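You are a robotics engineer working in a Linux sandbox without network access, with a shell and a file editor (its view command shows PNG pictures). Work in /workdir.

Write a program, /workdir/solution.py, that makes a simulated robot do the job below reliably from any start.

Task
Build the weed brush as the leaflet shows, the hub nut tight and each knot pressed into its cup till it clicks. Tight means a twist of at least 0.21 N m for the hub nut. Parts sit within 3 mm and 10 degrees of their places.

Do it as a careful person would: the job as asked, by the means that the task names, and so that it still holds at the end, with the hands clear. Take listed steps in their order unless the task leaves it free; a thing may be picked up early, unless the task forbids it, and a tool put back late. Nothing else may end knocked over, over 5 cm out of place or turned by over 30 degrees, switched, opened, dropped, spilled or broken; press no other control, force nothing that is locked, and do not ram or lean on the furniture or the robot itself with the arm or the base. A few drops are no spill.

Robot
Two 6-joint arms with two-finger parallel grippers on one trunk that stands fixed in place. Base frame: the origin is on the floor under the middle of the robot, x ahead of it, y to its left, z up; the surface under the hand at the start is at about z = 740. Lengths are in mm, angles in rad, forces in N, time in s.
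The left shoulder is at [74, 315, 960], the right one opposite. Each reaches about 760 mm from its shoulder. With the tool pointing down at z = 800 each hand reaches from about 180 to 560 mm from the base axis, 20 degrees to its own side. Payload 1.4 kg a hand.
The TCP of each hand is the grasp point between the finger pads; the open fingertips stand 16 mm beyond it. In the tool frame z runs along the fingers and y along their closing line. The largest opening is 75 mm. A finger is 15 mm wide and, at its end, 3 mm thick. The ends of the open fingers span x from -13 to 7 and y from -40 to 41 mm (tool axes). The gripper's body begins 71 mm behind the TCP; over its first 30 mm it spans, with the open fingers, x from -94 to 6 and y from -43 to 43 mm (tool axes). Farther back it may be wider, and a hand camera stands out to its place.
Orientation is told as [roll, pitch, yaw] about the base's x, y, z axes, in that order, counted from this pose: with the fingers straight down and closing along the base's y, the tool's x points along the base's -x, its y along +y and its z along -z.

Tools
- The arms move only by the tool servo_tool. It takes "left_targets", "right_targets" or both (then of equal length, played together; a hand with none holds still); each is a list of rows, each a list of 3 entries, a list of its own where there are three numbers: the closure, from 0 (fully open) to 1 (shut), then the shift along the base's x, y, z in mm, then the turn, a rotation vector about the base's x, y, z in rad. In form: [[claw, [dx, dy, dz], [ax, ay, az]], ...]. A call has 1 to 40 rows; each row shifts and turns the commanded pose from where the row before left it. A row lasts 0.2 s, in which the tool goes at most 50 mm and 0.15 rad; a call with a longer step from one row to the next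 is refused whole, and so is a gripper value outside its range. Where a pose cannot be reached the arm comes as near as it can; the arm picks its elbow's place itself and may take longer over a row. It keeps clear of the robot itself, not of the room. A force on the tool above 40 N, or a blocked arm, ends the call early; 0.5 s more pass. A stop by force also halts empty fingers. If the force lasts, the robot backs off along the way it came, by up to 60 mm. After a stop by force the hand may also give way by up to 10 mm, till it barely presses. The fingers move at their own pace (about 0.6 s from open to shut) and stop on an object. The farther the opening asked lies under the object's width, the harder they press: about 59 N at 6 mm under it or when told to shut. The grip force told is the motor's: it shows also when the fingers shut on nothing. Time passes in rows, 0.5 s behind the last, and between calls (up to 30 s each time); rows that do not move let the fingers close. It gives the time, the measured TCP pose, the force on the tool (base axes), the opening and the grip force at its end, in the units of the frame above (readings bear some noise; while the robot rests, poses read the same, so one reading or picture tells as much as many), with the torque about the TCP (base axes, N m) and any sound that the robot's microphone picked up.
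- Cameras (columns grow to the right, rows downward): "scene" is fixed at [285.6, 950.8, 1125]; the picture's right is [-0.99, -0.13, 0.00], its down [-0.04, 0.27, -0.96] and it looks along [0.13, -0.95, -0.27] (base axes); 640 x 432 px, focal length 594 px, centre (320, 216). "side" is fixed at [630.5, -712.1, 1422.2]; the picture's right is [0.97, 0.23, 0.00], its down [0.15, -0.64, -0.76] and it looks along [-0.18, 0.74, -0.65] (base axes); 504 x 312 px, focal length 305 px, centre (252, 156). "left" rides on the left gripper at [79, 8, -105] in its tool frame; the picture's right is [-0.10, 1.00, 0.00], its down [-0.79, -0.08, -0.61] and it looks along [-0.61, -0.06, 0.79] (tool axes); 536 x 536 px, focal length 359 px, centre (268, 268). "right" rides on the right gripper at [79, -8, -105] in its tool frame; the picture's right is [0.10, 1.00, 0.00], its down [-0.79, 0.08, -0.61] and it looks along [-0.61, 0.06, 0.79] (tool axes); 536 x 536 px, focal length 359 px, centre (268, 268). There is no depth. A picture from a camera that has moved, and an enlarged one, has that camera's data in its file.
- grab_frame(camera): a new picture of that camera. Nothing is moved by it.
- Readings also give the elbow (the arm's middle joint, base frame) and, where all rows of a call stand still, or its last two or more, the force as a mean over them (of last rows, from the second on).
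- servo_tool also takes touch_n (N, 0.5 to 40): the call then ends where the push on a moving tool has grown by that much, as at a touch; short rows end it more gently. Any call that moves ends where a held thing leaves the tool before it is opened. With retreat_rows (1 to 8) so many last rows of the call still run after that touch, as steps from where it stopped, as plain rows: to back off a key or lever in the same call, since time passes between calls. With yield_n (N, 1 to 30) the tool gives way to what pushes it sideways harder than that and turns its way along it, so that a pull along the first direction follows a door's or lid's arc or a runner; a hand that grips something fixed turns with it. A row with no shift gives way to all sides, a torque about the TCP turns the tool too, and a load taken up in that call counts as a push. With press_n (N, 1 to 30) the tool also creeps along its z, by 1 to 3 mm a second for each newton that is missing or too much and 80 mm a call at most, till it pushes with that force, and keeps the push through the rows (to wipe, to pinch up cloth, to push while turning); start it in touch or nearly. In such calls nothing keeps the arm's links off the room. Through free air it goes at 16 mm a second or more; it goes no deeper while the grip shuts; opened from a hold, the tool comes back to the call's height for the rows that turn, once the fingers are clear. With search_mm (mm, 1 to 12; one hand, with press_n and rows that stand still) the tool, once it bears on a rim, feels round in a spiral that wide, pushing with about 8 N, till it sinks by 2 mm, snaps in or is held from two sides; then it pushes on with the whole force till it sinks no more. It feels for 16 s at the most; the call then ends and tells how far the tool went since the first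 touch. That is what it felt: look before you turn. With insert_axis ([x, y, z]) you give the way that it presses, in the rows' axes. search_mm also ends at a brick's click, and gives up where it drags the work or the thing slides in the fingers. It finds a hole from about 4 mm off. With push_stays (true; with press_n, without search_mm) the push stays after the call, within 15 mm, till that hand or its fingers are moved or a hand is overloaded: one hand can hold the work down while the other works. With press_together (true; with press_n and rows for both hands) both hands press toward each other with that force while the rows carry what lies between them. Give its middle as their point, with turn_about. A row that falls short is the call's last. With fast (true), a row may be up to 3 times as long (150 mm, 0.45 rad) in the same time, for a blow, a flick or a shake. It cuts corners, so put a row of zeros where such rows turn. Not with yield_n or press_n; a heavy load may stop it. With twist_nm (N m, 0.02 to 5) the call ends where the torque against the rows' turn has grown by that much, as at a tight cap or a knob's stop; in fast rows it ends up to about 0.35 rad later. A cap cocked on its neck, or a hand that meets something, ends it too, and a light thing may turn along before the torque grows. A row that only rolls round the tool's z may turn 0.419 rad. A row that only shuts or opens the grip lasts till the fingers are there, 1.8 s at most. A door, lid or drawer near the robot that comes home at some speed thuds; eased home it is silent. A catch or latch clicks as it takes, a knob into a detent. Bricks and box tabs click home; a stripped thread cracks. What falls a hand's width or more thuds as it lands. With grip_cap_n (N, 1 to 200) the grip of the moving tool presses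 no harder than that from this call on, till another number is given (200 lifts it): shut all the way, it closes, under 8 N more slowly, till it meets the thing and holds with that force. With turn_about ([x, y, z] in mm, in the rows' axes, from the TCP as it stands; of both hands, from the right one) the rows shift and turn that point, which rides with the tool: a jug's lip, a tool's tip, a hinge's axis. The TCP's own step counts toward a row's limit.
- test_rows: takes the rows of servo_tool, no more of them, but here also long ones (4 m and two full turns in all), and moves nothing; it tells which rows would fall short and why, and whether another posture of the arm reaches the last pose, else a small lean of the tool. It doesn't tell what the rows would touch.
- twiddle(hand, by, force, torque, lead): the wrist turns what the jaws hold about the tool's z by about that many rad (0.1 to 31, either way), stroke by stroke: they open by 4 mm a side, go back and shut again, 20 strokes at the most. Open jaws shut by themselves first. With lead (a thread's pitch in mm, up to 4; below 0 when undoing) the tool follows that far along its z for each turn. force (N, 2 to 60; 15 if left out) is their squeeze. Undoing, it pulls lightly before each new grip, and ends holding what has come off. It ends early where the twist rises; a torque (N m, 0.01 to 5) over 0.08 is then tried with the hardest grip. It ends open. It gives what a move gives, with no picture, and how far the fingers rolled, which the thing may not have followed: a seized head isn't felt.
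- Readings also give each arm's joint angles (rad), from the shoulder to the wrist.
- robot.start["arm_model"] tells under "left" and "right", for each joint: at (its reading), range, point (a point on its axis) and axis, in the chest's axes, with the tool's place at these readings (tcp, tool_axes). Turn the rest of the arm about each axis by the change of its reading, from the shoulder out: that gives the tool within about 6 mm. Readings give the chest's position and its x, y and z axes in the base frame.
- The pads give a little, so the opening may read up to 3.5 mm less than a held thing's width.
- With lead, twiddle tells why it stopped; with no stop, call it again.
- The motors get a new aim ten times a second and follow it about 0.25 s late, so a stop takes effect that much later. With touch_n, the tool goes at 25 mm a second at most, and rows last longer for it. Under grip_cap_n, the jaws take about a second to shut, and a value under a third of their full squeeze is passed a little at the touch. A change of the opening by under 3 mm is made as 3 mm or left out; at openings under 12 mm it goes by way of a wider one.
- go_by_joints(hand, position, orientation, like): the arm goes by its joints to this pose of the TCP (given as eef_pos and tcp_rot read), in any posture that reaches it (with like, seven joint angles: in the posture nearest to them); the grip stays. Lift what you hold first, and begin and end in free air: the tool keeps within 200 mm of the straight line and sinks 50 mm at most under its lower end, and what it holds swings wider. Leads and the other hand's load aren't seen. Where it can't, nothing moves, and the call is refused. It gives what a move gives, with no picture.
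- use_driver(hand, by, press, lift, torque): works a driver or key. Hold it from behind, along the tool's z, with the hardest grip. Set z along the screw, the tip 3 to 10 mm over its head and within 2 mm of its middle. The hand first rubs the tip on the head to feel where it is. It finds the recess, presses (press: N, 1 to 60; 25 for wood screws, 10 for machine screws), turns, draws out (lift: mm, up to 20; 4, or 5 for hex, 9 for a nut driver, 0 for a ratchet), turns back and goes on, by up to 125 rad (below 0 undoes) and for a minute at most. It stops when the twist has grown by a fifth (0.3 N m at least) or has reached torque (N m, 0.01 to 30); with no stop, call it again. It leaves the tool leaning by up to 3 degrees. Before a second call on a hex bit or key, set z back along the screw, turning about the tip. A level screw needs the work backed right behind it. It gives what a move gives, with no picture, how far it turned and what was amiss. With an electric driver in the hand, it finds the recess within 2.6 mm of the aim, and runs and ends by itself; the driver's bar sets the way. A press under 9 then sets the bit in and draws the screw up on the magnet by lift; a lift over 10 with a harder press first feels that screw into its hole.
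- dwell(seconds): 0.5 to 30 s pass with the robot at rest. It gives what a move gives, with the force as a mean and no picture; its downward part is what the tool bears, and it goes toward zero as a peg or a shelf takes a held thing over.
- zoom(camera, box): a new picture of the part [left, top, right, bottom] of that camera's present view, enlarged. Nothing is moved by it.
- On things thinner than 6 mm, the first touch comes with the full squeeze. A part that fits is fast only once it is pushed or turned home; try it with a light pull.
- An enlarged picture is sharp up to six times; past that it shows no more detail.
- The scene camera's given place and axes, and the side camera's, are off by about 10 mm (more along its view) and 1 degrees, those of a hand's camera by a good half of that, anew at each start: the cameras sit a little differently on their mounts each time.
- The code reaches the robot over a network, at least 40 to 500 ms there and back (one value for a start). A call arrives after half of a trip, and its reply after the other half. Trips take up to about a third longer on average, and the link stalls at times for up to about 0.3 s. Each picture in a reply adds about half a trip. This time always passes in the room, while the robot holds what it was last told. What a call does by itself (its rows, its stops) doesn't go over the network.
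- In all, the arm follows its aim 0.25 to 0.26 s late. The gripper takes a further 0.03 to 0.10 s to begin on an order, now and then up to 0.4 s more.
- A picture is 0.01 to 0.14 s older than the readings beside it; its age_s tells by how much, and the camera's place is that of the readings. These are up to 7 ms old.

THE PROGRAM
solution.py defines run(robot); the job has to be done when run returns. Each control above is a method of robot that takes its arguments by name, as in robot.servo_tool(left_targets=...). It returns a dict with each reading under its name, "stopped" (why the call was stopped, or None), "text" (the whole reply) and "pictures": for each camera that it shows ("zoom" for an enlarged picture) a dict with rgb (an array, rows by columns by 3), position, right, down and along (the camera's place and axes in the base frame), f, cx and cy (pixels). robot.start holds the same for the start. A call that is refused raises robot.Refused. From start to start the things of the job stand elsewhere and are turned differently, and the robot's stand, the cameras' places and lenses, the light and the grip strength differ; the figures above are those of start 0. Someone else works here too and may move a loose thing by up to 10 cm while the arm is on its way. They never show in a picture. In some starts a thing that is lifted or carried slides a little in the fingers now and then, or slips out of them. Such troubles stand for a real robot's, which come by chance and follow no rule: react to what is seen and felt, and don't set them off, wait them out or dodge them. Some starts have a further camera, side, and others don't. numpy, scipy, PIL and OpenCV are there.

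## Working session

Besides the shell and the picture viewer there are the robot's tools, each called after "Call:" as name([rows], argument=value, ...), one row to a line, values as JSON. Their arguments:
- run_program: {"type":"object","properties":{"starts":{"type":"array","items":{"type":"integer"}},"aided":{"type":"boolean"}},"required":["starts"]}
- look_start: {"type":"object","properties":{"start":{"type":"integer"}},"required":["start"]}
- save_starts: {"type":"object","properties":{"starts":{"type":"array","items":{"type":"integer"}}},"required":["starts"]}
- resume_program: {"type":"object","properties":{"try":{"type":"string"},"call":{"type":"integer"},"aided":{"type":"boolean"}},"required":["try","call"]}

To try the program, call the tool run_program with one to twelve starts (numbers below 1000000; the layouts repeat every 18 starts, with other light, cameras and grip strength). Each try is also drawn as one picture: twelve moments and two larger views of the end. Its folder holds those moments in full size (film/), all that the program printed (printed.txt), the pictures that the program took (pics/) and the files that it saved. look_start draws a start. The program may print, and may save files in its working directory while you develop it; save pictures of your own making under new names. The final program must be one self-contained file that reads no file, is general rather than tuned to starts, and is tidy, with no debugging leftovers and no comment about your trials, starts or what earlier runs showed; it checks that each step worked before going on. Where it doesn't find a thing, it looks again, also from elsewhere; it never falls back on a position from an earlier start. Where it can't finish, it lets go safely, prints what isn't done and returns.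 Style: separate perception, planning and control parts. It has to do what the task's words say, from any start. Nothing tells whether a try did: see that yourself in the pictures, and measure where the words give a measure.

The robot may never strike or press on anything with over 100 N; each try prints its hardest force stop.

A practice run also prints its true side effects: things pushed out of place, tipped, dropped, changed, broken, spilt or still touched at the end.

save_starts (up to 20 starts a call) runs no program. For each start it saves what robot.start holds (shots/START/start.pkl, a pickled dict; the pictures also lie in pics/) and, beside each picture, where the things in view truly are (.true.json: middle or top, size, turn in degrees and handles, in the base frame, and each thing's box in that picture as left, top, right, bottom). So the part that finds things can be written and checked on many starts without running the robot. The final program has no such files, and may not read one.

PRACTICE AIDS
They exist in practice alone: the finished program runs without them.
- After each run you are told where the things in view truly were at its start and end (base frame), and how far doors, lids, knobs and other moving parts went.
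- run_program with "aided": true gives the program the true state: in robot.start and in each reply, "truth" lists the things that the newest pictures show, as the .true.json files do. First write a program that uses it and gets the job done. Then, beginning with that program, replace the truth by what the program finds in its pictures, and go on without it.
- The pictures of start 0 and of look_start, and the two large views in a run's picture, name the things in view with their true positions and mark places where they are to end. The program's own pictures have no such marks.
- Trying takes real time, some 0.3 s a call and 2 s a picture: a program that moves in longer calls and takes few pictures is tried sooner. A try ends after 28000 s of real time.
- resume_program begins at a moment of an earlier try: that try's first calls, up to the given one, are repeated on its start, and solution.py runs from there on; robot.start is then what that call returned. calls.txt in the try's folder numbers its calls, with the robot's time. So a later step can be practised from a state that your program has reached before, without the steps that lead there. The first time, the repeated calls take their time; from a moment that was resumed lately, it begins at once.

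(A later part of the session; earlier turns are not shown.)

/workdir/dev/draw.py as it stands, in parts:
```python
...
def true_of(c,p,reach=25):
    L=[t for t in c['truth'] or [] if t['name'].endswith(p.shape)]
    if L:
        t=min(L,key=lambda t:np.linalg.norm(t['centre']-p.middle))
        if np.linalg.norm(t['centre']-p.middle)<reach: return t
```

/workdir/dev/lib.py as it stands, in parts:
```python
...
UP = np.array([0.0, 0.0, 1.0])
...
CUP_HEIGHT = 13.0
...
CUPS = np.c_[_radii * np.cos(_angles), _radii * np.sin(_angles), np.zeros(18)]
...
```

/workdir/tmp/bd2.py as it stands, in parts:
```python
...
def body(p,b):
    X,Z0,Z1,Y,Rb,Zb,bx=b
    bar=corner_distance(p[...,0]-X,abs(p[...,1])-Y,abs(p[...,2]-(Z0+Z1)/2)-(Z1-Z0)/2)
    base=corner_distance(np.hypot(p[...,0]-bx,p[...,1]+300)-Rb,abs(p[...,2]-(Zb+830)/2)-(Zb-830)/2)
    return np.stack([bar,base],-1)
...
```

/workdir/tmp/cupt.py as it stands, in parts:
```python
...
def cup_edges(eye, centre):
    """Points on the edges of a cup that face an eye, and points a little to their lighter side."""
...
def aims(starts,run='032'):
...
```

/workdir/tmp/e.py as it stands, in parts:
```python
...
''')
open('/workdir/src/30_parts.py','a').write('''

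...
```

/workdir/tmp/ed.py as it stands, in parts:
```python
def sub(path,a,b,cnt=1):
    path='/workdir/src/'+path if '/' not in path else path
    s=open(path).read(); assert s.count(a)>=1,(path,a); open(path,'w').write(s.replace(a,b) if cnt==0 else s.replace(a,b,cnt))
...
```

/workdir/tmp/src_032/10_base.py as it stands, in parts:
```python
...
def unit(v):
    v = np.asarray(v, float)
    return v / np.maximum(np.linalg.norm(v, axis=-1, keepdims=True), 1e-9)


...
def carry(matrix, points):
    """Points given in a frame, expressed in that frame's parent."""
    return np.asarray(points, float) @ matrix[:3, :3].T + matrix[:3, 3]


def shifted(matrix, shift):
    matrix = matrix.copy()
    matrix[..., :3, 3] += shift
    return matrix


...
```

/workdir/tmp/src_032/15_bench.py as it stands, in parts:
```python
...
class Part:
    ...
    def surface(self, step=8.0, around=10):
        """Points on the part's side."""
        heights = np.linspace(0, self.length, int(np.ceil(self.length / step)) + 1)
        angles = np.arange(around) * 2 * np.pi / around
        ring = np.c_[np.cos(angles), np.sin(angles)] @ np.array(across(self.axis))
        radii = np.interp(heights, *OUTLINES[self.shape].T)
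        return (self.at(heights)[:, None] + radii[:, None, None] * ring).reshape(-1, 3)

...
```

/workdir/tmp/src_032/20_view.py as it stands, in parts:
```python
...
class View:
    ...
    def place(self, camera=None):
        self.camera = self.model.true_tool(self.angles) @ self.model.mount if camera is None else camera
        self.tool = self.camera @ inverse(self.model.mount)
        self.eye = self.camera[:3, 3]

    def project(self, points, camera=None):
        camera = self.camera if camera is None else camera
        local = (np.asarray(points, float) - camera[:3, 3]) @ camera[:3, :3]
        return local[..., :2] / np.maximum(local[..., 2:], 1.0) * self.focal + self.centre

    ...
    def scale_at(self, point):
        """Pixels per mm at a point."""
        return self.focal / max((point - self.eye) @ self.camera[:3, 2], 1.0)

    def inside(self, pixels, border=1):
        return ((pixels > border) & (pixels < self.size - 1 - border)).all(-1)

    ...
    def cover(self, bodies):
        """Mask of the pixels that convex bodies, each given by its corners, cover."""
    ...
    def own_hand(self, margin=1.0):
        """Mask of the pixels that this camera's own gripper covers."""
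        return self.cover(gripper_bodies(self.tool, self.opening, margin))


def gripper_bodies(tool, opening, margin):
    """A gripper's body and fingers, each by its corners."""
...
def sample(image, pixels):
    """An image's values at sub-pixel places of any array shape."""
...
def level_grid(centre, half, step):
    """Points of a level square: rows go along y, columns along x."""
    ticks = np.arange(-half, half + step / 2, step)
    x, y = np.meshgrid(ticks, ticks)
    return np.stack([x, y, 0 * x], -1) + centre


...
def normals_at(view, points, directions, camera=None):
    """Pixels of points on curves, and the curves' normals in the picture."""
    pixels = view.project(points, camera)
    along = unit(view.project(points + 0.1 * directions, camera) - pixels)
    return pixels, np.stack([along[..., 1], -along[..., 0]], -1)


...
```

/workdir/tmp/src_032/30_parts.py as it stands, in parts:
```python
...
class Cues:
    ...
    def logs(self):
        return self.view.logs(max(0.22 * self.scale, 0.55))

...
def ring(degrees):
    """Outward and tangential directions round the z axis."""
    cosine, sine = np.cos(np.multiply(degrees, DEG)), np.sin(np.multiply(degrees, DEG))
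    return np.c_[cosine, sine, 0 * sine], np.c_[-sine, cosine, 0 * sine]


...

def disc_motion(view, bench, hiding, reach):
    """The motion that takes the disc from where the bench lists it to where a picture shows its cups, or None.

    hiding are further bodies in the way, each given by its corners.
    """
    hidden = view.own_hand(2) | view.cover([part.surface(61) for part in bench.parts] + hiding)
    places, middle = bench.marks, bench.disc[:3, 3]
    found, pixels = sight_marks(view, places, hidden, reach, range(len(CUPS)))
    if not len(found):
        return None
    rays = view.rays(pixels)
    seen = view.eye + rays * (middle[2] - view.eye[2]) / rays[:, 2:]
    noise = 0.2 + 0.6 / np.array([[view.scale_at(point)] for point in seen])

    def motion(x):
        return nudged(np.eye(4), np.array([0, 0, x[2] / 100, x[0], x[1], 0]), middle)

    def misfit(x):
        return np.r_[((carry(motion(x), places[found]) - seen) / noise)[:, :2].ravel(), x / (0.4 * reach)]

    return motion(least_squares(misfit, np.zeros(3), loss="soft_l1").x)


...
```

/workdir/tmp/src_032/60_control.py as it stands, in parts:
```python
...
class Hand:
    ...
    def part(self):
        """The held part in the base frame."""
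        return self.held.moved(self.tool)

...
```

```bash
cd /workdir; cat src/70_scout.py; cat tmp/cupt.py; cat dev/devtools.py
```

```text
# ======================================================================================
# The job, first half: getting to know the arms and the bench
# ======================================================================================

class Scout:
    """Moves the hands about the bench and keeps the list of what lies on it."""

    def __init__(self, robot):
        self.rig = Rig(robot)
        self.hands = self.rig.hands
        self.models = {name: hand.model for name, hand in self.hands.items()}
        self.bench = None
        self.surveys = 0

    def partner(self, hand):
        return self.hands[other_hand(hand.name)]

    def draw_back(self, hand):
        """Takes a hand out of a tight place: a held part straight up if that can be, else the roomiest way."""
        obstacle, tool = self.partner(hand).limb, hand.tool
        if min(*room(self.bench, hand.limb), gap_between(hand.limb, obstacle), 150 * hand.model.slack(tool)) > 12:
            return
        ways = list(ways_back(self.bench, hand.model, tool, hand.balls, obstacle)[:8])
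        if hand.held:
            ways.insert(0, shifted(tool, max(25, BOARD_Z + SPINDLE_TOP + 8 - hand.part.foot[2]) * UP))
        for way in ways:
            if hand.model.slack(way) > -3 * DEG and hand.may_pass(way):
                hand.line(way, speed=0.5)
                return

    def move(self, hand, goal, rest=0):
        """Takes a hand to a pose on a way that is clear of the bench and of the other arm."""
        for _ in range(3):
            path = plan_route(self.bench, hand.model, hand.angles, goal, hand.balls, self.partner(hand).limb)
            if path is not None:
                hand.follow(path, rest=rest)
                return
            self.draw_back(hand)
        raise Trouble(f"the {hand.name} hand finds no clear way")

    def send_home(self, hand):
        home = rest_pose(hand.model)
        if hand.off(home) > 30:
            self.move(hand, home)

    def reach(self, hand, goal, rest=0):
        """Takes a hand to a pose after the other has made room."""
        self.send_home(self.partner(hand))
        self.move(hand, goal, rest)

    # ---- calibration

    def seek_disc(self, hand):
        """Looks along the bench, from high up, until the disc shows."""
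        for x, y in itertools.product((480, 400, 580), (0, 150, -150)):
            spot = np.array([x, y, BOARD_Z])
            poses = [aimed_pose(hand.model, spot, 430, lean * DEG) for lean in range(5, 50, 5)]
            reachable = [tool for tool in poses if hand.model.slack(tool) > 5 * DEG]
            if reachable:
                hand.swing(reachable[0], rest=2)
                view = hand.look()
                found = find_disc(view, spot)
                if found:
                    return view, found[0]
        raise Trouble("the disc is not to be seen")

    def prepare(self):
        """Learns from the disc, the racks and the fingers where the hands truly are, then finds the parts."""
        self.rig.servo({name: hand.rows(hand.swing_path(rest_pose(hand.model))) for name, hand in self.hands.items()})
        views, mounts = [], {}
        for name, hand in self.hands.items():
            view, disc = self.seek_disc(hand)
            own = [view]
            for tool in calibration_poses(hand.model, disc[:3, 3]):
                hand.swing(tool, rest=2)
                own.append(hand.look())
            hand.swing(shifted(hand.tool, 50 * UP), rest_pose(hand.model))
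            hand.model.mount = mounts[name] = fit_mount(own)
            views += own
        views = [view for view in views if place_by_disc(view, disc)]
        for name in HANDS:
            if sum(view.model.hand == name for view in views) < 4:
                raise Trouble(f"the {name} camera does not show the disc well enough")
        board = face_board(views[::2], disc)
        sightings = list(filter(None, (sight_board(view, board) for view in views)))
        board = calibrate(self.models, mounts, sightings, board)
        views = self.sweep(board)
        for view in views:
            align_with_racks(view, board)
            sightings += filter(None, [sight_board(view, board, reach=5)])
        self.bench = Bench(calibrate(self.models, mounts, sightings, board))
        for view in views:
            view.place()
        review(self.bench, views, level_spots(self.bench, 3.0))

    # ---- looking for parts

    def sweep(self, board):
        """Overlapping pictures of the whole board, each time from other places."""
        offset, distance, roll = [((0, 0), 280, 0), ((35, 45), 265, 35), ((-25, -40), 265, -35)][self.surveys % 3]
        self.surveys += 1
        views = []
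        for name, hand in self.hands.items():
            for spot in survey_spots(name, board, offset):
                tool = viewing_pose(hand.model, spot, distance, roll * DEG)
                if tool is not None:
                    hand.swing(tool, rest=3)
                    views.append(hand.look_closely(spot, 125))
            hand.swing(rest_pose(hand.model))
        return views

    def survey(self):
        for hand in self.hands.values():
            hand.set_opening(FULL_OPENING)
            self.send_home(hand)
        review(self.bench, self.sweep(self.bench.board), level_spots(self.bench, 3.0))

    def look_about(self, point):
        """Brings the list up to date round a point where a part went missing."""
        hand = self.hands["left" if point[1] > 0 else "right"]
        hand.set_opening(FULL_OPENING)
        views = []
        for shift, roll in (([30, 45], 30), ([30, -45], -30), ([-55, 0], 0)):
            spot = np.r_[point[:2] + shift, BOARD_Z]
            tool = viewing_pose(hand.model, spot, 280, roll * DEG)
            if tool is not None:
                self.reach(hand, tool, rest=3)
                views.append(hand.look_closely(spot, 125))
        review(self.bench, views, spots_near(self.bench, point, 135))

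    def check_disc(self):
        """Looks at the disc from above and notes how it now lies."""
        middle = self.bench.disc[:3, 3]
        for roll, hand in itertools.product((0, 40), self.hands.values()):
            tool = viewing_pose(hand.model, middle, 280, roll * DEG)
            if tool is None:
                continue
            hand.set_opening(FULL_OPENING)
            self.reach(hand, tool, rest=4)
            view = hand.look_closely(middle, 135)
            turned = copy.copy(self.bench)
            turned.move_disc(disc_turn(view, self.bench))
            motion = disc_motion(view, turned, [], 7)
            if motion is not None:
                self.bench.move_disc(motion @ turned.disc @ inverse(self.bench.disc))
                return

    def loose(self, shape, colour=""):
        """The listed parts of a kind that are yet to be fitted; knots of unknown colour come in where others lack."""
        parts = [part for part in self.bench.listed(shape) if not part.fitted]
        return [part for part in parts if part.colour == colour] or [part for part in parts if not part.colour]

    def find(self, shape, colour=""):
        """The loose parts of a kind; looks anew if none is listed."""
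        if not self.loose(shape, colour):
            self.survey()
        if not self.loose(shape, colour):
            raise Trouble(f"no loose {colour} {shape} is to be seen")
        return self.loose(shape, colour)
from draw import *
def cup_edges(eye, centre):
    """Points on the edges of a cup that face an eye, and points a little to their lighter side."""
    outward = ring(np.arange(0, 360, 10))[0]
    toward = unit((eye - centre) * [1, 1, 0])
    near, aside = outward[outward @ toward > 0.1], np.cross(toward, UP) * np.repeat([[1], [-1]], 4, axis=0)
    bore = 7.4 * outward - 1.7 * UP
    sight = (eye - centre - bore) / (eye - centre - bore)[:, 2:]
    open_ = np.linalg.norm(bore + 1.7 * sight, axis=1) < 9
    points = [12.05 * near - 0.35 * UP, 12.4 * near - CUP_HEIGHT * UP, 12.4 * aside - np.tile([3, 5.5, 8, 10.5], 2)[:, None] * UP,
              np.where(open_[:, None], bore, 9 * outward)]
    lighter = [-near, near, aside, outward]
    along = [np.cross(UP, near), np.cross(UP, near), np.tile(UP, (8, 1)), np.cross(UP, outward)]
    return centre + np.concatenate(points), np.concatenate(along), np.concatenate(lighter)

def cups_shift(view, bench, point, hiding, reach, dbg=None):
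    points, along, lighter = map(np.concatenate, zip(*(cup_edges(view.eye, cup) for cup in carry(bench.disc, CUPS))))
    pixels, normals = normals_at(view, points, along)
    normals *= np.sign(((view.project(points + lighter) - pixels) * normals).sum(1, keepdims=True))
    scale = view.scale_at(point)
    tops = [s[s[:, 2] > bench.disc[2, 3] - 6] if part.fitted else s for part in bench.parts for s in [part.surface(4.0)]]
    hidden = cv2.dilate(view.cover([t for t in tops if len(t)] + hiding), np.ones((int(3 * scale) | 1,) * 2))
    own = view.own_hand(2)
    shown = view.inside(pixels) & (sample(hidden | own, pixels) == 0)
    points, pixels, normals = points[shown], pixels[shown], normals[shown]
    if len(points) < 25: return None, 0, len(points)
    apart = np.linalg.norm((points - point)[:, :2], axis=1)
    best = np.zeros(2)
    for blur, span, step, near in ((0.7, reach, 0.5, 70), (0.3, 2.5, 0.1, 25)):
        green = view.logs(max(blur * scale, 0.6))[..., 1]
        slopes = np.stack([cv2.Sobel(green, -1, *order) * (own == 0) for order in ((1, 0), (0, 1))], -1) * np.float32(scale / 8)
        ticks = np.arange(-span, span + step / 2, step)
        shifts = best + np.stack(np.meshgrid(ticks, ticks), -1).reshape(-1, 2)
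        at = pixels + scale * shifts[:, None]
        rise = (sample(slopes, at) * normals).sum(-1) * view.inside(at)
        weights = 1 / (1 + (apart / near) ** 4)
        scores = rise / (abs(rise) + 0.05 / blur) @ weights / weights.sum()
        best = shifts[(scores - 0.1 * (shifts ** 2).sum(1) / reach ** 2).argmax()]
        if dbg is not None and near == 70:
            far = np.linalg.norm(shifts - best, axis=1) > 4; dbg['q0'] = scores.max(); dbg['second'] = scores[far].max()
    if dbg is not None: dbg.update(pixels=pixels + scale * best, w=weights.sum())
    return view.camera[:3, :2] @ best, scores.max(), len(points)

def aims(starts,run='032'):
    "two-view cases before any wrong disc turn; the watcher's camera as the model has it"
    for s in starts:
        stop={44:899,54:700,56:480,58:480}.get(s,1e9) if run=='032' else 1e9
        for c in cases_of(f'{run}_start{s}',['held'],load=False):
            if len(c['views'])==2 and c['n']<stop:
                loaded(c); g=c['guess']=c['held'].moved(c['tool']); cups=carry(c['bench'].disc,CUPS)
                c['cup']=cups[np.linalg.norm(cups-g.foot,axis=1).argmin()] if g.shape=='knot' else c['bench'].disc[:3,3]
                c['views'][1].place(); c['s']=s; yield c
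ALL=(44,45,54,55,56,57,58,60,64,88)
if __name__=='__main__':
    rows=[]; odd=[]
    for c in aims(ALL):
        g=c['guess']; hiding=[g.surface(61),*gripper_bodies(c['tool'],c['opening'],2)]
        for k,v in enumerate(c['views']):
            d={}; t=time.time(); sh,q,n=cups_shift(v,c['bench'],c['cup'],hiding,(8,22)[k],d); el=np.degrees(np.arcsin(unit(v.eye-c['cup'])[2]))
            rows.append((c['s'],c['n'],k,g.shape=='knot',el,n,d.get('w',0),q,d.get('q0',0),d.get('second',0),*(np.zeros(2) if sh is None else sh@v.camera[:3,:2]),*v.angles/DEG,time.time()-t))
            if sh is None or q<0.45 or np.linalg.norm(sh)>6 or d['second']>0.8*d['q0']:
                im=v.rgb.copy()
                for p in d.get('pixels',[]): cv2.circle(im,tuple(np.round(p).astype(int).tolist()),1,(0,255,255),-1)
                im=cv2.resize(im,(380,380)); cv2.putText(im,f"{c['s']}:{c['n']} k{k} q{q:.2f} n{n} sh{0 if sh is None else np.linalg.norm(sh):.1f} {d.get('q0',0):.2f}/{d.get('second',0):.2f}",(3,14),0,0.45,(0,255,0),1); odd.append(im)
    A=np.array(rows); np.save('tmp/cupt.npy',A); print(len(A),len(odd),A[:,-1].mean())
    for k in (0,1):
        B=A[A[:,2]==k]; print(k,'q',np.percentile(B[:,7],[0,2,5,25,50,95]),'w',np.percentile(B[:,6],[0,2,5,25,50,95]),'shift',np.percentile(np.hypot(B[:,10],B[:,11]),[50,75,90,97,100]))
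    sheet(odd[:20],5); pickle.dump(odd,open('tmp/odd.pkl','wb'))
import resource,sys,pickle,time,os,glob,traceback
os.environ.setdefault('OMP_NUM_THREADS','1'); os.environ.setdefault('OPENBLAS_NUM_THREADS','1')
sys.path.insert(0,'/workdir'); sys.path.insert(0,'/workdir/dev')
import numpy as np, cv2
import lib
from lib import *
np.set_printoptions(precision=2,suppress=True,linewidth=220,legacy='1.25')
class Recorder:
    "wraps the robot; logs calls compactly to out.txt"
    def __init__(s,robot,n=0): s.r=robot; s.start=robot.start; s.Refused=robot.Refused; s.n=n; s.truth=None; s.t=0
    def __getattr__(s,name):
        def f(**k):
            s.n+=1; r=getattr(s.r,name)(**k)
            if r.get('truth'): s.truth=r['truth']['things'] if isinstance(r['truth'],dict) else r['truth']
            with open('calls.pkl','ab') as o: pickle.dump((s.n,name,k,{a:b for a,b in r.items() if a not in('pictures','text','arm_model')}),o)
            if name in('zoom','grab_frame'): print(f"    #{s.n} {name} {k['camera']}")
            elif 'time_s' in r:
                s.t=r['time_s']; hs=[h for h in HANDS if h+'_targets' in k or k.get('hand')==h]
                extra=[l for l in r['text'].split('\n') if l and l!=r['stopped'] and not l.startswith(('stops so far','left_','right_','chest','time_s','left joints','right joints'))]
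                o={a:b for a,b in k.items() if not a.endswith('targets') and a!='insert_axis'}
                print(f"    #{s.n} t={r['time_s']}",name if name!='servo_tool' else '',*[f"{h[0]}[{len(k.get(h+'_targets',[]))}] p={r[h+'_eef_pos']} F={r[h+'_wrist_force']} Mz={r[h+'_moment'][2]} w={r[h+'_grip_width']}" for h in hs],o or '',r['stopped'] or '',extra or '',flush=True)
            return r
        return f
def begin(robot,n=0):
    sys.stdout=open('out.txt','w',buffering=1); return Recorder(robot,n)
def save_job(job):
    R=job.rig.robot; job.rig.robot=None
    pickle.dump(job,open(f'job_{R.n}.pkl','wb')); job.rig.robot=R; print(f'SAVED job_{R.n} t={R.t} cpu={time.process_time():.0f} rss={resource.getrusage(0).ru_maxrss//1024} clock={time.strftime("%H:%M")}')
def load_job(robot,path):
    job=pickle.load(open('/workdir/runs/'+path+'.pkl','rb')); R=begin(robot,int(path.split('_')[-1])); job.rig.robot=R
    if 'left_eef_pos' in robot.start: job.rig.reply=robot.start
    for h in job.hands.values():
        if not hasattr(h,'strain'): h.strain=np.zeros(6)
        if not hasattr(h.model,'backlash'): h.model.heading,h.model.backlash=h.model.linkage.solve(told_tool(job.rig.reply,h.name))[0],0.0
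    return job,R
def job_from_survey(robot,s):
    S=pickle.load(open(glob.glob(f'/workdir/runs/0[12][90]_start{s}/state.pkl')[0],'rb')); R=begin(robot,77); R.start=S['start']; job=Job(R); job.rig.reply=robot.start
    job.models=S['models']
    for n,h in job.hands.items(): h.model=h.finder.model=job.models[n]
    job.bench=Bench(S['disc']); job.surveys=1; review(job.bench,S['views'],level_spots(job.bench,3.0)); return job,R
OFF=np.array([.8,0,.4])
def versus(R,p):
    "a part against the truth of the newest picture"
    L=[t for t in R.truth or [] if t['name'].endswith(p.shape)]
    txt=f"{p.name} {p.middle} ax={p.axis} tilt={np.degrees(np.arccos(np.clip(p.axis[2],-1,1))):.1f}"
    if p.corner is not None: txt+=f" corner={np.degrees(np.arctan2(p.corner[1],p.corner[0]))%60:.1f}"
    if L:
        t=min(L,key=lambda t:np.linalg.norm(t['centre']-p.middle)); e=p.middle-OFF-t['centre']
        if np.linalg.norm(e)<25: txt+=f" | ERR {e.round(1)} tilt={t.get('tilt')} yaw={t.get('yaw')} {t['name']}"
    return txt
def instrument(R):
    def wrap(cls,name,after=None,before=None):
        f=getattr(cls,name)
        def g(*a,**k):
            if before: before(*a,**k)
            r=f(*a,**k)
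            if after: after(r,*a,**k)
            return r
        setattr(cls,name,g)
    wrap(Handler,'inspect',before=lambda j,h,p,g:print('PICK',h.name,p.name,p.middle,p.axis,'seat',g.seat.height,'angle',round(g.angle/DEG),'open',g.opening,'cost',round(g.cost,1)),
         after=lambda r,j,h,p,g:print('  seen',versus(R,p),'q',round(p.clearness,2),'open',r.opening,'cost',round(r.cost,1)))
    wrap(Hand,'take',after=lambda r,h,p,s:print('  take',r,h.opening,'part in tool',p.moved(inverse(h.tool)).at(s.height),p.moved(inverse(h.tool)).axis))
    wrap(lib,'seen_in_hand',after=lambda r,g,*a:print('  inhand q',round(r[1],2),'dfoot',r[0].foot-g.foot,'dtop',r[0].at(g.length)-g.at(g.length),versus(R,r[0])))
    wrap(lib,'disc_motion',after=lambda r,v,b,*a:print('  disc',None if r is None else (carry(r,b.disc[:3,3])[:2].round(1),round(np.degrees(np.arctan2((r@b.disc)[1,0],(r@b.disc)[0,0])),2)),[(t['centre'],t.get('yaw')) for t in R.truth or [] if 'disc' in t['name']]))
    wrap(lib,'disc_turn',after=lambda r,v,b:(print('  DISC_TURN',round(np.degrees(np.arctan2(r[1,0],r[0,0])))),pickle.dump((v,b),open(f'disc_{R.n}.pkl','wb'))))
    wrap(Handler,'lay_down',before=lambda j,h:print('LAY',h.name,h.held.name))
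    wrap(Hand,'may_pass',after=lambda r,*a:r or print('  REFUSED WAY'))
    wrap(Job,'pull_tight',after=lambda r,j,*a:print('TIGHT',r,round(j.nut_turn/DEG)))
    wrap(Handler,'height_over',after=lambda r,j,h,g:print('  height',round(r,1),'foot off',(h.part.foot-g.foot)[:2],'axis',h.part.axis))
    wrap(Handler,'enter',before=lambda j,h,g,*a,**k:print('ENTER',h.name,g.foot,'lean',round(np.degrees(np.arccos(-h.held.axis[2])))))
    wrap(Handler,'hand_over',before=lambda j,h,s,l:print('PASS from',h.name,'to seat',s.height))
    wrap(Hand,'line',after=lambda r,h,*g,**k:print('      off',(h.tool[:3,3]-g[-1][:3,3]).round(1),round(turn_between(h.tool,g[-1])/DEG,1),'elbow',round(h.angles[2]/DEG)))
def scene_zoom(robot,p,half,pic,cam='scene'):
    C=told_camera(pic); x=(np.array(p)-C[:3,3])@C[:3,:3]; u=x[:2]/x[2]*pic['f']+[pic['cx'],pic['cy']]; s=half*pic['f']/x[2]
    H,W=pic['rgb'].shape[:2]; u=np.clip(u,[s*1.48,s],[W-s*1.48,H-s])
    return robot.zoom(camera=cam,box=[int(u[0]-s*1.48),int(u[1]-s),int(u[0]+s*1.48),int(u[1]+s)])
def load_pic(path):
    import json; from PIL import Image
    j=json.load(open(path[:-4]+'.json')); j['rgb']=np.array(Image.open(path).convert('RGB')); return j
def rectify(v,c,half,step): return sample(v.rgb,v.project(level_grid(c,half,step)))[::-1]
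def calls_of(run):
    out=[]
    with open(f'/workdir/runs/{run}/calls.pkl','rb') as f:
        try:
            while True: out.append(pickle.load(f))
        except EOFError: return out

DISCS=True
def go_on(job,R,first=0,last=99):
    "runs the job's steps, saving after each"
    steps=job.steps()
    for k in range(first,min(last,len(steps))):
        print('=====',k,steps[k][0]); ok=job.persist(steps[k][1]); job.step=k+1
        if not ok: print('GAVE UP'); break
        if k in (6,12,18,21) and DISCS: job.check_disc()
        save_job(job)
    job.leave(); print('END t=',R.t,'free',[job.bench.free_cups(c) for c in COLOURS])
def start_number(): return int(os.getcwd().split('start')[-1].split('/')[0])

class Enough(Exception): pass
def limit_troubles(n):
    "ends the try after n troubles"
    count=[0]; f=Trouble.__init__
    def init(self,*a):
        f(self,*a); count[0]+=1; print('!!!',*a,[x.name for x in traceback.extract_stack()[-9:-1] if x.name!='g'])
        if count[0]>n: raise Enough()
    Trouble.__init__=init
def whole(robot,last=99,troubles=8,resume=None):
    try:
        if resume: job,R=load_job(robot,resume)
        else: R=begin(robot); job=Job(R)
        instrument(R); limit_troubles(troubles)
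        if not resume: job.prepare(); job.step=0; print('FOUND',[(c,len(job.loose('knot',c))) for c in COLOURS],len(job.bench.parts)); save_job(job)
        go_on(job,R,job.step,last)
    except Exception: traceback.print_exc(file=sys.stdout)

# ---- recorded perception cases
import weakref
def record_cases(R,path):
    "pickles the inputs of the perception steps; pictures are stored by call number"
    known={}
    init=View.__init__
    def made(self,picture,*a):
        init(self,picture,*a); self.call=R.n; known[id(self.rgb)]=(weakref.ref(self.rgb),R.n)
    View.__init__=made
    class P(pickle.Pickler):
        def persistent_id(s,o):
            if isinstance(o,np.ndarray) and o.ndim==3 and id(o) in known and known[id(o)][0]() is o: return known[id(o)][1]
    def rec(kind,**k):
        with open(path,'ab') as o: P(o).dump(dict(kind=kind,n=R.n,truth=R.truth,**k))
    def wrap(cls,name,before):
        f=getattr(cls,name)
        def g(*a,**k): before(*a,**k); return f(*a,**k)
        setattr(cls,name,g)
    wrap(Handler,'sight_held',lambda j,h,views,*a,**k:rec('held',hand=h.name,held=h.held,tool=h.tool,opening=h.opening,seat=h.seat,views=views,bench=j.bench,models=j.models,other=(j.partner(h).tool,j.partner(h).opening)))
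    wrap(lib,'disc_motion',lambda v,b,hiding,reach:rec('disc',view=v,bench=b,hiding=hiding))
    wrap(lib,'review',lambda b,views,spots:rec('review',bench=b,views=views,spots=spots.astype(np.float32) if len(spots)<20000 else None))
class Lazy:
    def __init__(s,path): s.path=path
def cases_of(run,kinds=None,load=True):
    "yields the recorded cases of a run"
    from replay import pics_of
    from PIL import Image
    pics=pics_of(run); path=f'/workdir/runs/{run}/cases.pkl'
    if not os.path.exists(path): path=f'/workdir/tmp/cases_{run}.pkl'
    class U(pickle.Unpickler):
        def persistent_load(s,n): return Lazy(pics[n])
    with open(path,'rb') as f:
        while True:
            try: c=U(f).load()
            except (EOFError,pickle.UnpicklingError): return
            if kinds and c['kind'] not in kinds: continue
            c['run']=run
            if load: loaded(c)
            yield c
def loaded(c):
    from PIL import Image
    for v in c.get('views') or [c['view']]:
        if isinstance(v.rgb,Lazy): v.path=v.rgb.path; v.rgb=np.array(Image.open(v.path).convert('RGB'))
    return c
```

```bash
cd /workdir; grep -H "slipped" runs/02[6-9]*/out.txt runs/03*/out.txt | grep '!!!' | cut -c1-200; echo; grep -c "snap" runs/029*/out.txt runs/03[0-2]*/out.txt | tr '\n' ' '; echo; grep -H '!!!' runs/032*/out.txt | cut -c1-170; cat tmp/show.sh; cat dev/draw.py
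```

```text
runs/029_start51/out.txt:!!! the hub slipped out of the left hand ['fit_hub', 'carry_to', 'enter', 'reach', 'move', 'follow', 'play']
runs/032_start45/out.txt:!!! the brown knot slipped out of the left hand ['persist', 'fit_knot', 'hand_over', 'reach', 'move', 'follow', 'play']

runs/029_start38/out.txt:5 runs/029_start41/out.txt:18 runs/029_start42/out.txt:0 runs/029_start43/out.txt:18 runs/029_start51/out.txt:18 runs/029_start70/out.txt:0 runs/030_start18/out.txt:0 runs/031_start38/out.txt:0 runs/032_start44/out.txt:17 runs/032_start45/out.txt:11 runs/032_start54/out.txt:11 runs/032_start55/out.txt:17 runs/032_start56/out.txt:11 runs/032_start57/out.txt:18 runs/032_start58/out.txt:9 runs/032_start60/out.txt:18 runs/032_start64/out.txt:17 runs/032_start88/out.txt:17 
runs/032_start44/out.txt:!!! the left hand was stopped: it cannot go as far ['hand_over', 'close_in', 'slide_round', 'line', 'trace', 'follow', 'play']
runs/032_start44/out.txt:!!! the knot is no longer where it was ['run', 'whole', 'go_on', 'persist', 'fit_knot', 'pick', 'inspect']
runs/032_start44/out.txt:!!! no loose white knot is to be seen ['_run_code', '<module>', 'run', 'whole', 'go_on', 'persist', 'fit_knot', 'find']
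runs/032_start44/out.txt:!!! no loose white knot is to be seen ['_run_code', '<module>', 'run', 'whole', 'go_on', 'persist', 'fit_knot', 'find']
runs/032_start44/out.txt:!!! no loose white knot is to be seen ['_run_code', '<module>', 'run', 'whole', 'go_on', 'persist', 'fit_knot', 'find']
runs/032_start44/out.txt:!!! no loose white knot is to be seen ['_run_code', '<module>', 'run', 'whole', 'go_on', 'persist', 'fit_knot', 'find']
runs/032_start44/out.txt:!!! no loose white knot is to be seen ['_run_code', '<module>', 'run', 'whole', 'go_on', 'persist', 'fit_knot', 'find']
runs/032_start44/out.txt:!!! no loose white knot is to be seen ['_run_code', '<module>', 'run', 'whole', 'go_on', 'persist', 'fit_knot', 'find']
runs/032_start44/out.txt:!!! no loose white knot is to be seen ['_run_code', '<module>', 'run', 'whole', 'go_on', 'persist', 'fit_knot', 'find']
runs/032_start44/out.txt:!!! the right hand was stopped: it cannot go as far ['go_on', 'persist', 'fit_knot', 'enter', 'move', 'follow', 'play']
runs/032_start45/out.txt:!!! the left hand cannot bring the hub to its place ['whole', 'go_on', 'persist', 'fit_hub', 'carry_to', 'enter', 'placing']
runs/032_start45/out.txt:!!! the brown knot slipped out of the left hand ['persist', 'fit_knot', 'hand_over', 'reach', 'move', 'follow', 'play']
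runs/032_start45/out.txt:!!! the knot is no longer where it was ['run', 'whole', 'go_on', 'persist', 'fit_knot', 'pick', 'inspect']
runs/032_start45/out.txt:!!! no loose brown knot is to be seen ['_run_code', '<module>', 'run', 'whole', 'go_on', 'persist', 'fit_knot', 'find']
runs/032_start45/out.txt:!!! no loose brown knot is to be seen ['_run_code', '<module>', 'run', 'whole', 'go_on', 'persist', 'fit_knot', 'find']
runs/032_start45/out.txt:!!! no loose brown knot is to be seen ['_run_code', '<module>', 'run', 'whole', 'go_on', 'persist', 'fit_knot', 'find']
runs/032_start45/out.txt:!!! no loose brown knot is to be seen ['_run_code', '<module>', 'run', 'whole', 'go_on', 'persist', 'fit_knot', 'find']
runs/032_start45/out.txt:!!! no loose brown knot is to be seen ['_run_code', '<module>', 'run', 'whole', 'go_on', 'persist', 'fit_knot', 'find']
runs/032_start45/out.txt:!!! no loose brown knot is to be seen ['_run_code', '<module>', 'run', 'whole', 'go_on', 'persist', 'fit_knot', 'find']
runs/032_start45/out.txt:!!! no loose brown knot is to be seen ['_run_code', '<module>', 'run', 'whole', 'go_on', 'persist', 'fit_knot', 'find']
runs/032_start45/out.txt:!!! no loose brown knot is to be seen ['_run_code', '<module>', 'run', 'whole', 'go_on', 'persist', 'fit_knot', 'find']
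runs/032_start54/out.txt:!!! the left hand cannot bring the brown knot to its place ['run', 'whole', 'go_on', 'persist', 'fit_knot', 'enter', 'placing']
runs/032_start54/out.txt:!!! the left hand cannot bring the brown knot to its place ['run', 'whole', 'go_on', 'persist', 'fit_knot', 'enter', 'placing']
runs/032_start54/out.txt:!!! the left hand cannot bring the brown knot to its place ['run', 'whole', 'go_on', 'persist', 'fit_knot', 'enter', 'placing']
runs/032_start54/out.txt:!!! the right hand cannot bring the brown knot to its place ['run', 'whole', 'go_on', 'persist', 'fit_knot', 'enter', 'placing']
runs/032_start54/out.txt:!!! the right hand cannot bring the brown knot to its place ['run', 'whole', 'go_on', 'persist', 'fit_knot', 'enter', 'placing']
runs/032_start54/out.txt:!!! the brown knot is no longer where it was ['run', 'whole', 'go_on', 'persist', 'fit_knot', 'pick', 'inspect']
runs/032_start54/out.txt:!!! the brown knot does not click ['_run_code', '<module>', 'run', 'whole', 'go_on', 'persist', 'fit_knot', 'press_home']
runs/032_start54/out.txt:!!! the brown knot is no longer where it was ['run', 'whole', 'go_on', 'persist', 'fit_knot', 'pick', 'inspect']
runs/032_start54/out.txt:!!! no loose brown knot is to be seen ['_run_code', '<module>', 'run', 'whole', 'go_on', 'persist', 'fit_knot', 'find']
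runs/032_start54/out.txt:!!! no loose brown knot is to be seen ['_run_code', '<module>', 'run', 'whole', 'go_on', 'persist', 'fit_knot', 'find']
runs/032_start54/out.txt:!!! no loose brown knot is to be seen ['_run_code', '<module>', 'run', 'whole', 'go_on', 'persist', 'fit_knot', 'find']
runs/032_start54/out.txt:!!! no loose brown knot is to be seen ['_run_code', '<module>', 'run', 'whole', 'go_on', 'persist', 'fit_knot', 'find']
runs/032_start54/out.txt:!!! no loose brown knot is to be seen ['_run_code', '<module>', 'run', 'whole', 'go_on', 'persist', 'fit_knot', 'find']
runs/032_start55/out.txt:!!! the left hand cannot bring the hub to its place ['whole', 'go_on', 'persist', 'fit_hub', 'carry_to', 'enter', 'placing']
runs/032_start55/out.txt:!!! the right hand did not get hold of the brown knot ['<module>', 'run', 'whole', 'go_on', 'persist', 'fit_knot', 'hand_over']
runs/032_start55/out.txt:!!! the right hand was stopped: it cannot go as far ['hand_over', 'close_in', 'slide_round', 'line', 'trace', 'follow', 'play']
runs/032_start55/out.txt:!!! the left hand cannot bring the black knot to its place ['run', 'whole', 'go_on', 'persist', 'fit_knot', 'enter', 'placing']
runs/032_start55/out.txt:!!! the black knot is no longer where it was ['run', 'whole', 'go_on', 'persist', 'fit_knot', 'pick', 'inspect']
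runs/032_start55/out.txt:!!! no loose black knot is to be seen ['_run_code', '<module>', 'run', 'whole', 'go_on', 'persist', 'fit_knot', 'find']
runs/032_start55/out.txt:!!! no hand can bring a black knot to a cup ['_run_module_as_main', '_run_code', '<module>', 'run', 'whole', 'go_on', 'persist', 'fit_knot']
runs/032_start55/out.txt:!!! no hand can bring a black knot to a cup ['_run_module_as_main', '_run_code', '<module>', 'run', 'whole', 'go_on', 'persist', 'fit_knot']
runs/032_start55/out.txt:!!! no hand can bring a black knot to a cup ['_run_module_as_main', '_run_code', '<module>', 'run', 'whole', 'go_on', 'persist', 'fit_knot']
runs/032_start55/out.txt:!!! no loose black knot is to be seen ['_run_code', '<module>', 'run', 'whole', 'go_on', 'persist', 'fit_knot', 'find']
runs/032_start55/out.txt:!!! no hand can bring a black knot to a cup ['_run_module_as_main', '_run_code', '<module>', 'run', 'whole', 'go_on', 'persist', 'fit_knot']
runs/032_start55/out.txt:!!! no hand can bring a black knot to a cup ['_run_module_as_main', '_run_code', '<module>', 'run', 'whole', 'go_on', 'persist', 'fit_knot']
runs/032_start55/out.txt:!!! no loose black knot is to be seen ['_run_code', '<module>', 'run', 'whole', 'go_on', 'persist', 'fit_knot', 'find']
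runs/032_start56/out.txt:!!! the right hand did not get hold of the nut ['<module>', 'run', 'whole', 'go_on', 'persist', 'set_nut', 'carry_to', 'pick']
runs/032_start56/out.txt:!!! the left hand cannot bring the brown knot to its place ['run', 'whole', 'go_on', 'persist', 'fit_knot', 'enter', 'placing']
runs/032_start56/out.txt:!!! the left hand cannot bring the brown knot to its place ['run', 'whole', 'go_on', 'persist', 'fit_knot', 'enter', 'placing']
runs/032_start56/out.txt:!!! the brown knot does not click ['_run_code', '<module>', 'run', 'whole', 'go_on', 'persist', 'fit_knot', 'press_home']
runs/032_start56/out.txt:!!! the brown knot does not click ['_run_code', '<module>', 'run', 'whole', 'go_on', 'persist', 'fit_knot', 'press_home']
runs/032_start56/out.txt:!!! the brown knot is no longer where it was ['run', 'whole', 'go_on', 'persist', 'fit_knot', 'pick', 'inspect']
runs/032_start56/out.txt:!!! the right hand did not get hold of the brown knot ['_run_code', '<module>', 'run', 'whole', 'go_on', 'persist', 'fit_knot', 'pick']
runs/032_start56/out.txt:!!! no loose brown knot is to be seen ['_run_code', '<module>', 'run', 'whole', 'go_on', 'persist', 'fit_knot', 'find']
runs/032_start56/out.txt:!!! no loose brown knot is to be seen ['_run_code', '<module>', 'run', 'whole', 'go_on', 'persist', 'fit_knot', 'find']
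runs/032_start56/out.txt:!!! no loose brown knot is to be seen ['_run_code', '<module>', 'run', 'whole', 'go_on', 'persist', 'fit_knot', 'find']
runs/032_start56/out.txt:!!! no loose brown knot is to be seen ['_run_code', '<module>', 'run', 'whole', 'go_on', 'persist', 'fit_knot', 'find']
runs/032_start56/out.txt:!!! no loose brown knot is to be seen ['_run_code', '<module>', 'run', 'whole', 'go_on', 'persist', 'fit_knot', 'find']
runs/032_start56/out.txt:!!! no loose brown knot is to be seen ['_run_code', '<module>', 'run', 'whole', 'go_on', 'persist', 'fit_knot', 'find']
runs/032_start57/out.txt:!!! the left hand cannot bring the hub to its place ['whole', 'go_on', 'persist', 'fit_hub', 'carry_to', 'enter', 'placing']
runs/032_start57/out.txt:!!! the left hand cannot bring the hub to its place ['whole', 'go_on', 'persist', 'fit_hub', 'carry_to', 'enter', 'placing']
runs/032_start57/out.txt:!!! the left hand cannot bring the hub to its place ['whole', 'go_on', 'persist', 'fit_hub', 'carry_to', 'enter', 'placing']
runs/032_start58/out.txt:!!! the right hand did not get hold of the hub ['<module>', 'run', 'whole', 'go_on', 'persist', 'fit_hub', 'carry_to', 'pick']
runs/032_start58/out.txt:!!! the hub is no longer where it was ['whole', 'go_on', 'persist', 'fit_hub', 'carry_to', 'pick', 'inspect']
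runs/032_start58/out.txt:!!! the right hand was stopped: stopped in row 8 (right hand): the arm was blocked; the commanded pose is now the measured one ['fit_knot', 'ente
runs/032_start58/out.txt:!!! the brown knot does not click ['_run_code', '<module>', 'run', 'whole', 'go_on', 'persist', 'fit_knot', 'press_home']
runs/032_start58/out.txt:!!! the right hand cannot bring the brown knot to its place ['run', 'whole', 'go_on', 'persist', 'fit_knot', 'enter', 'placing']
runs/032_start58/out.txt:!!! the brown knot is no longer where it was ['run', 'whole', 'go_on', 'persist', 'fit_knot', 'pick', 'inspect']
runs/032_start58/out.txt:!!! the brown knot does not click ['_run_code', '<module>', 'run', 'whole', 'go_on', 'persist', 'fit_knot', 'press_home']
runs/032_start58/out.txt:!!! the brown knot does not click ['_run_code', '<module>', 'run', 'whole', 'go_on', 'persist', 'fit_knot', 'press_home']
runs/032_start58/out.txt:!!! the left hand cannot bring the brown knot to its place ['run', 'whole', 'go_on', 'persist', 'fit_knot', 'enter', 'placing']
runs/032_start58/out.txt:!!! the brown knot does not click ['_run_code', '<module>', 'run', 'whole', 'go_on', 'persist', 'fit_knot', 'press_home']
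runs/032_start58/out.txt:!!! the brown knot does not click ['_run_code', '<module>', 'run', 'whole', 'go_on', 'persist', 'fit_knot', 'press_home']
runs/032_start60/out.txt:!!! the right hand cannot bring the hub to its place ['whole', 'go_on', 'persist', 'fit_hub', 'carry_to', 'enter', 'placing']
runs/032_start60/out.txt:!!! the left hand did not get hold of the white knot ['_run_code', '<module>', 'run', 'whole', 'go_on', 'persist', 'fit_knot', 'pick']
runs/032_start60/out.txt:!!! the right hand did not get hold of the white knot ['_run_code', '<module>', 'run', 'whole', 'go_on', 'persist', 'fit_knot', 'pick']
runs/032_start64/out.txt:!!! the brown knot does not click ['_run_code', '<module>', 'run', 'whole', 'go_on', 'persist', 'fit_knot', 'press_home']
runs/032_start64/out.txt:!!! the brown knot is no longer where it was ['run', 'whole', 'go_on', 'persist', 'fit_knot', 'pick', 'inspect']
runs/032_start64/out.txt:!!! the left hand cannot bring the black knot to its place ['run', 'whole', 'go_on', 'persist', 'fit_knot', 'enter', 'placing']
runs/032_start64/out.txt:!!! the left hand cannot bring the black knot to its place ['run', 'whole', 'go_on', 'persist', 'fit_knot', 'enter', 'placing']
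runs/032_start64/out.txt:!!! the black knot does not click ['_run_code', '<module>', 'run', 'whole', 'go_on', 'persist', 'fit_knot', 'press_home']
runs/032_start64/out.txt:!!! the black knot is no longer where it was ['run', 'whole', 'go_on', 'persist', 'fit_knot', 'pick', 'inspect']
runs/032_start64/out.txt:!!! no loose black knot is to be seen ['_run_code', '<module>', 'run', 'whole', 'go_on', 'persist', 'fit_knot', 'find']
runs/032_start64/out.txt:!!! no loose black knot is to be seen ['_run_code', '<module>', 'run', 'whole', 'go_on', 'persist', 'fit_knot', 'find']
runs/032_start64/out.txt:!!! no loose black knot is to be seen ['_run_code', '<module>', 'run', 'whole', 'go_on', 'persist', 'fit_knot', 'find']
runs/032_start64/out.txt:!!! no loose black knot is to be seen ['_run_code', '<module>', 'run', 'whole', 'go_on', 'persist', 'fit_knot', 'find']
runs/032_start64/out.txt:!!! no loose black knot is to be seen ['_run_code', '<module>', 'run', 'whole', 'go_on', 'persist', 'fit_knot', 'find']
runs/032_start64/out.txt:!!! no loose black knot is to be seen ['_run_code', '<module>', 'run', 'whole', 'go_on', 'persist', 'fit_knot', 'find']
runs/032_start64/out.txt:!!! no loose black knot is to be seen ['_run_code', '<module>', 'run', 'whole', 'go_on', 'persist', 'fit_knot', 'find']
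runs/032_start88/out.txt:!!! the hub cannot be taken as planned ['whole', 'go_on', 'persist', 'fit_hub', 'carry_to', 'pick', 'inspect']
runs/032_start88/out.txt:!!! the white knot is no longer where it was ['run', 'whole', 'go_on', 'persist', 'fit_knot', 'pick', 'inspect']
runs/032_start88/out.txt:!!! the left hand did not get hold of the white knot ['_run_code', '<module>', 'run', 'whole', 'go_on', 'persist', 'fit_knot', 'pick']
runs/032_start88/out.txt:!!! the left hand did not get hold of the white knot ['_run_code', '<module>', 'run', 'whole', 'go_on', 'persist', 'fit_knot', 'pick']
runs/032_start88/out.txt:!!! the brown knot is no longer where it was ['run', 'whole', 'go_on', 'persist', 'fit_knot', 'pick', 'inspect']
runs/032_start88/out.txt:!!! the brown knot does not go into its place ['<module>', 'run', 'whole', 'go_on', 'persist', 'fit_knot', 'enter']
runs/032_start88/out.txt:!!! the right hand did not get hold of the brown knot ['_run_code', '<module>', 'run', 'whole', 'go_on', 'persist', 'fit_knot', 'pick']
runs/032_start88/out.txt:!!! the brown knot cannot be taken as planned ['run', 'whole', 'go_on', 'persist', 'fit_knot', 'pick', 'inspect']
runs/032_start88/out.txt:!!! the left hand was stopped: it cannot go as far ['go_on', 'persist', 'fit_knot', 'enter', 'move', 'follow', 'play']
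runs/032_start88/out.txt:!!! the black knot is no longer where it was ['run', 'whole', 'go_on', 'persist', 'fit_knot', 'pick', 'inspect']
runs/032_start88/out.txt:!!! the black knot cannot be taken as planned ['run', 'whole', 'go_on', 'persist', 'fit_knot', 'pick', 'inspect']
runs/032_start88/out.txt:!!! no hand can bring a black knot to a cup ['_run_module_as_main', '_run_code', '<module>', 'run', 'whole', 'go_on', 'persist', 'fit_knot']
runs/032_start88/out.txt:!!! no hand can bring a black knot to a cup ['_run_module_as_main', '_run_code', '<module>', 'run', 'whole', 'go_on', 'persist', 'fit_knot']
#!/bin/bash
# show.sh run from to
sed -n "$2,$3p" /workdir/runs/$1/out.txt | sed -e 's/the commanded pose is now the measured one//; s/stopped in row/STOP/; s/(the readings are from after the stop)//; s/  */ /g' | cut -c1-${4:-190}
from replay import *
from PIL import Image
def overlay(view,parts=(),bench=None,centre=None,half=None,size=480,label=''):
    "crop round centre (half in mm) with outlines"
    if centre is None: u,h=view.size/2,view.size[0]/2
    else: u,h=view.project(centre),half*view.scale_at(centre)
    k=size/(2*h); M=np.array([[k,0,size/2-k*u[0]],[0,k,size/2-k*u[1]]])
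    im=cv2.warpAffine(view.rgb,M,(size,size),flags=cv2.INTER_CUBIC)
    def dots(pts,c):
        for p in view.project(pts)@M[:,:2].T+M[:,2]:
            if abs(p).max()<5000: cv2.circle(im,tuple(np.round(p*16).astype(int).tolist()),14,c,-1,cv2.LINE_AA,4)
    R=ring(np.arange(0,360,15))[0]
    for p,c in parts:
        for h_ in OUTLINES[p.shape]: dots(p.at(h_[0])+h_[1]*R[:,:2]@np.array(across(p.axis)),c)
    if bench:
        for m in carry(bench.disc,CUPS): dots(np.r_[m+CUP_RADIUS*R,m+7.5*R[::2]],(0,255,255))
    cv2.putText(im,label,(4,16),0,0.5,(255,255,0),1)
    return im
def sheet(ims,cols=4,path='/workdir/tmp/a.png'):
    ims=list(ims)
    while len(ims)%cols: ims.append(ims[0]*0)
    Image.fromarray(np.concatenate([np.concatenate(ims[i:i+cols],1) for i in range(0,len(ims),cols)])).save(path)
def true_of(c,p,reach=25):
    L=[t for t in c['truth'] or [] if t['name'].endswith(p.shape)]
    if L:
        t=min(L,key=lambda t:np.linalg.norm(t['centre']-p.middle))
        if np.linalg.norm(t['centre']-p.middle)<reach: return t
```

```bash
cd /workdir; cat tmp/ed.py; cat > tmp/e1.py <<'EOF'
import sys; sys.path.insert(0,'/workdir/tmp')
from ed import *
f='src/30_parts.py'
sub(f,'''def disc_motion(view, bench, hiding, reach):''','''def cup_edges(eye, centre):
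    """The edges of a cup that face an eye: points on them, their directions, and the ways to their lighter sides."""
    outward = ring(np.arange(0, 360, 10))[0]
    toward = unit((eye - centre) * [1, 1, 0])
    near, aside = outward[outward @ toward > 0.1], np.cross(toward, UP) * np.repeat([[1], [-1]], 4, axis=0)
    bore = 7.4 * outward - 1.7 * UP
    sight = eye - centre - bore
    bare = np.linalg.norm(bore + 1.7 * sight / sight[:, 2:], axis=1, keepdims=True) < 9
    points = [12.05 * near - 0.35 * UP, 12.4 * near - CUP_HEIGHT * UP,
              12.4 * aside - np.outer(np.tile([3, 5.5, 8, 10.5], 2), UP), np.where(bare, bore, 9 * outward)]
    directions = [np.cross(UP, near), np.cross(UP, near), np.tile(UP, (8, 1)), np.cross(UP, outward)]
    return centre + np.concatenate(points), np.concatenate(directions), np.concatenate([-near, near, aside, outward])


def cups_shift(view, bench, point, hiding, reach):
    """By how much a picture shows the cups round a point shifted from their listed places, and how clearly, up to 1.

    hiding are further bodies in the way, each given by its corners.
    """
    points, directions, lighter = map(np.concatenate, zip(*(cup_edges(view.eye, cup) for cup in carry(bench.disc, CUPS))))
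    pixels, normals = normals_at(view, points, directions)
    normals *= np.sign(((view.project(points + lighter) - pixels) * normals).sum(1, keepdims=True))
    scale, own = view.scale_at(point), view.own_hand(2)
    bodies = [part.surface(4.0) for part in bench.parts]
    bodies = [body[body[:, 2] > point[2] - 16] for body in bodies if body[:, 2].max() > point[2] - 16]
    hidden = cv2.dilate(view.cover(bodies + hiding), np.ones((int(3 * scale) | 1,) * 2)) | own
    shown = view.inside(pixels) & (sample(hidden, pixels) == 0)
    if shown.sum() < 25:
        return np.zeros(3), 0.0
    pixels, normals, apart = pixels[shown], normals[shown], np.linalg.norm((points[shown] - point)[:, :2], axis=1)
    best = np.zeros(2)
    for blur, span, step, near in ((0.7, reach, 0.5, 70), (0.3, 2.5, 0.1, 25)):
        green = view.logs(max(blur * scale, 0.6))[..., 1]
        slopes = np.stack([cv2.Sobel(green, -1, *order, scale=scale / 8) * (own == 0) for order in ((1, 0), (0, 1))], -1)
        shifts = best + level_grid(np.zeros(3), span, step)[..., :2].reshape(-1, 2)
        spots = pixels + scale * shifts[:, None]
        rise = (sample(slopes, spots) * normals).sum(-1) * view.inside(spots)
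        scores = np.average(rise / (abs(rise) + 0.05 / blur), 1, weights=1 / (1 + (apart / near) ** 4))
        best = shifts[(scores - 0.1 * (shifts ** 2).sum(1) / reach ** 2).argmax()]
    shift, sight = view.camera[:3, :2] @ best, unit(point - view.eye)
    levelled = sight * [1, 1, 3]
    return shift - sight * (shift @ levelled) / (sight @ levelled), scores.max()


def disc_motion(view, bench, hiding, reach):''')
EOF
python3 tmp/e1.py; python3 build.py
cat > tmp/held.py <<'EOF'
import sys; sys.path.insert(0,'/workdir/dev'); sys.path.insert(0,'/workdir/tmp')
from draw import *
import cupt, lib
def registered(starts):
    for c in cupt.aims(starts):
        g=c['guess']; hiding=[g.surface(61),*gripper_bodies(c['tool'],c['opening'],2)]
        own,other=c['views']
        s0,q0=lib.cups_shift(own,c['bench'],c['cup'],hiding,8); s1,q1=lib.cups_shift(other,c['bench'],c['cup'],hiding,22)
        other.place(shifted(other.camera,s0-s1)); c['s0'],c['s1'],c['q']=s0,s1,(q0,q1)
        yield c
def err(c,fit):
    "centre error relative to the disc, tilt error"
    t=true_of(c,fit,30); d=[t for t in c['truth'] or [] if 'disc' in t['name']]
    if t is None: return np.full(3,np.nan),np.nan
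    e=fit.middle-c['s0']-t['centre']-OFF
    return e,np.degrees(np.arccos(fit.axis[2]))-t.get('tilt',0)
if __name__=='__main__':
    rows=[]
    for c in registered(cupt.ALL): rows.append((c['s'],c['n'],*c['s0'],*c['s1'],*c['q']))
    A=np.array(rows); print(len(A)); print(np.percentile(A[:,2:],[0,2,10,50,90,98,100],axis=0))
    print(A[A[:,8:].min(1)<0.38])
EOF
./py tmp/held.py
```

```text
def sub(path,a,b,cnt=1):
    path='/workdir/src/'+path if '/' not in path else path
    s=open(path).read(); assert s.count(a)>=1,(path,a); open(path,'w').write(s.replace(a,b) if cnt==0 else s.replace(a,b,cnt))
def between(path,a,b,new):
    path='/workdir/src/'+path if '/' not in path else path
    s=open(path).read(); i=s.index(a); j=s.index(b,i) if b else len(s); open(path,'w').write(s[:i]+new+s[j:])
231
[[-1.75 -2.23 -0.56 -8.07 -2.01 -2.6   0.26  0.37]
 [-1.21 -1.34 -0.37 -2.12 -1.62 -0.95  0.44  0.39]
 [-0.46 -0.78 -0.07 -1.49 -0.83 -0.53  0.53  0.54]
 [-0.03 -0.28  0.08 -0.82  0.15 -0.15  0.66  0.65]
 [ 0.27  0.71  0.22  0.19  1.14  0.13  0.72  0.73]
 [ 0.48  1.05  0.33  0.69  1.86  0.34  0.75  0.76]
 [ 1.46  2.62  0.43  1.01  2.51  0.39  0.78  0.77]]
[[ 88.   468.    -0.02  -0.28  -0.05  -0.53  -0.54   0.04   0.67   0.37]
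 [ 88.   499.     0.37  -1.41  -0.12  -0.6   -0.56  -0.03   0.66   0.37]
 [ 88.   687.     0.11  -0.4   -0.02   0.23  -1.04   0.39   0.62   0.38]
 [ 88.   693.     0.03  -0.67  -0.06  -0.72   0.15  -0.17   0.61   0.37]
 [ 88.   908.    -1.64  -0.67  -0.54  -0.1   -0.01  -0.03   0.26   0.73]]
```

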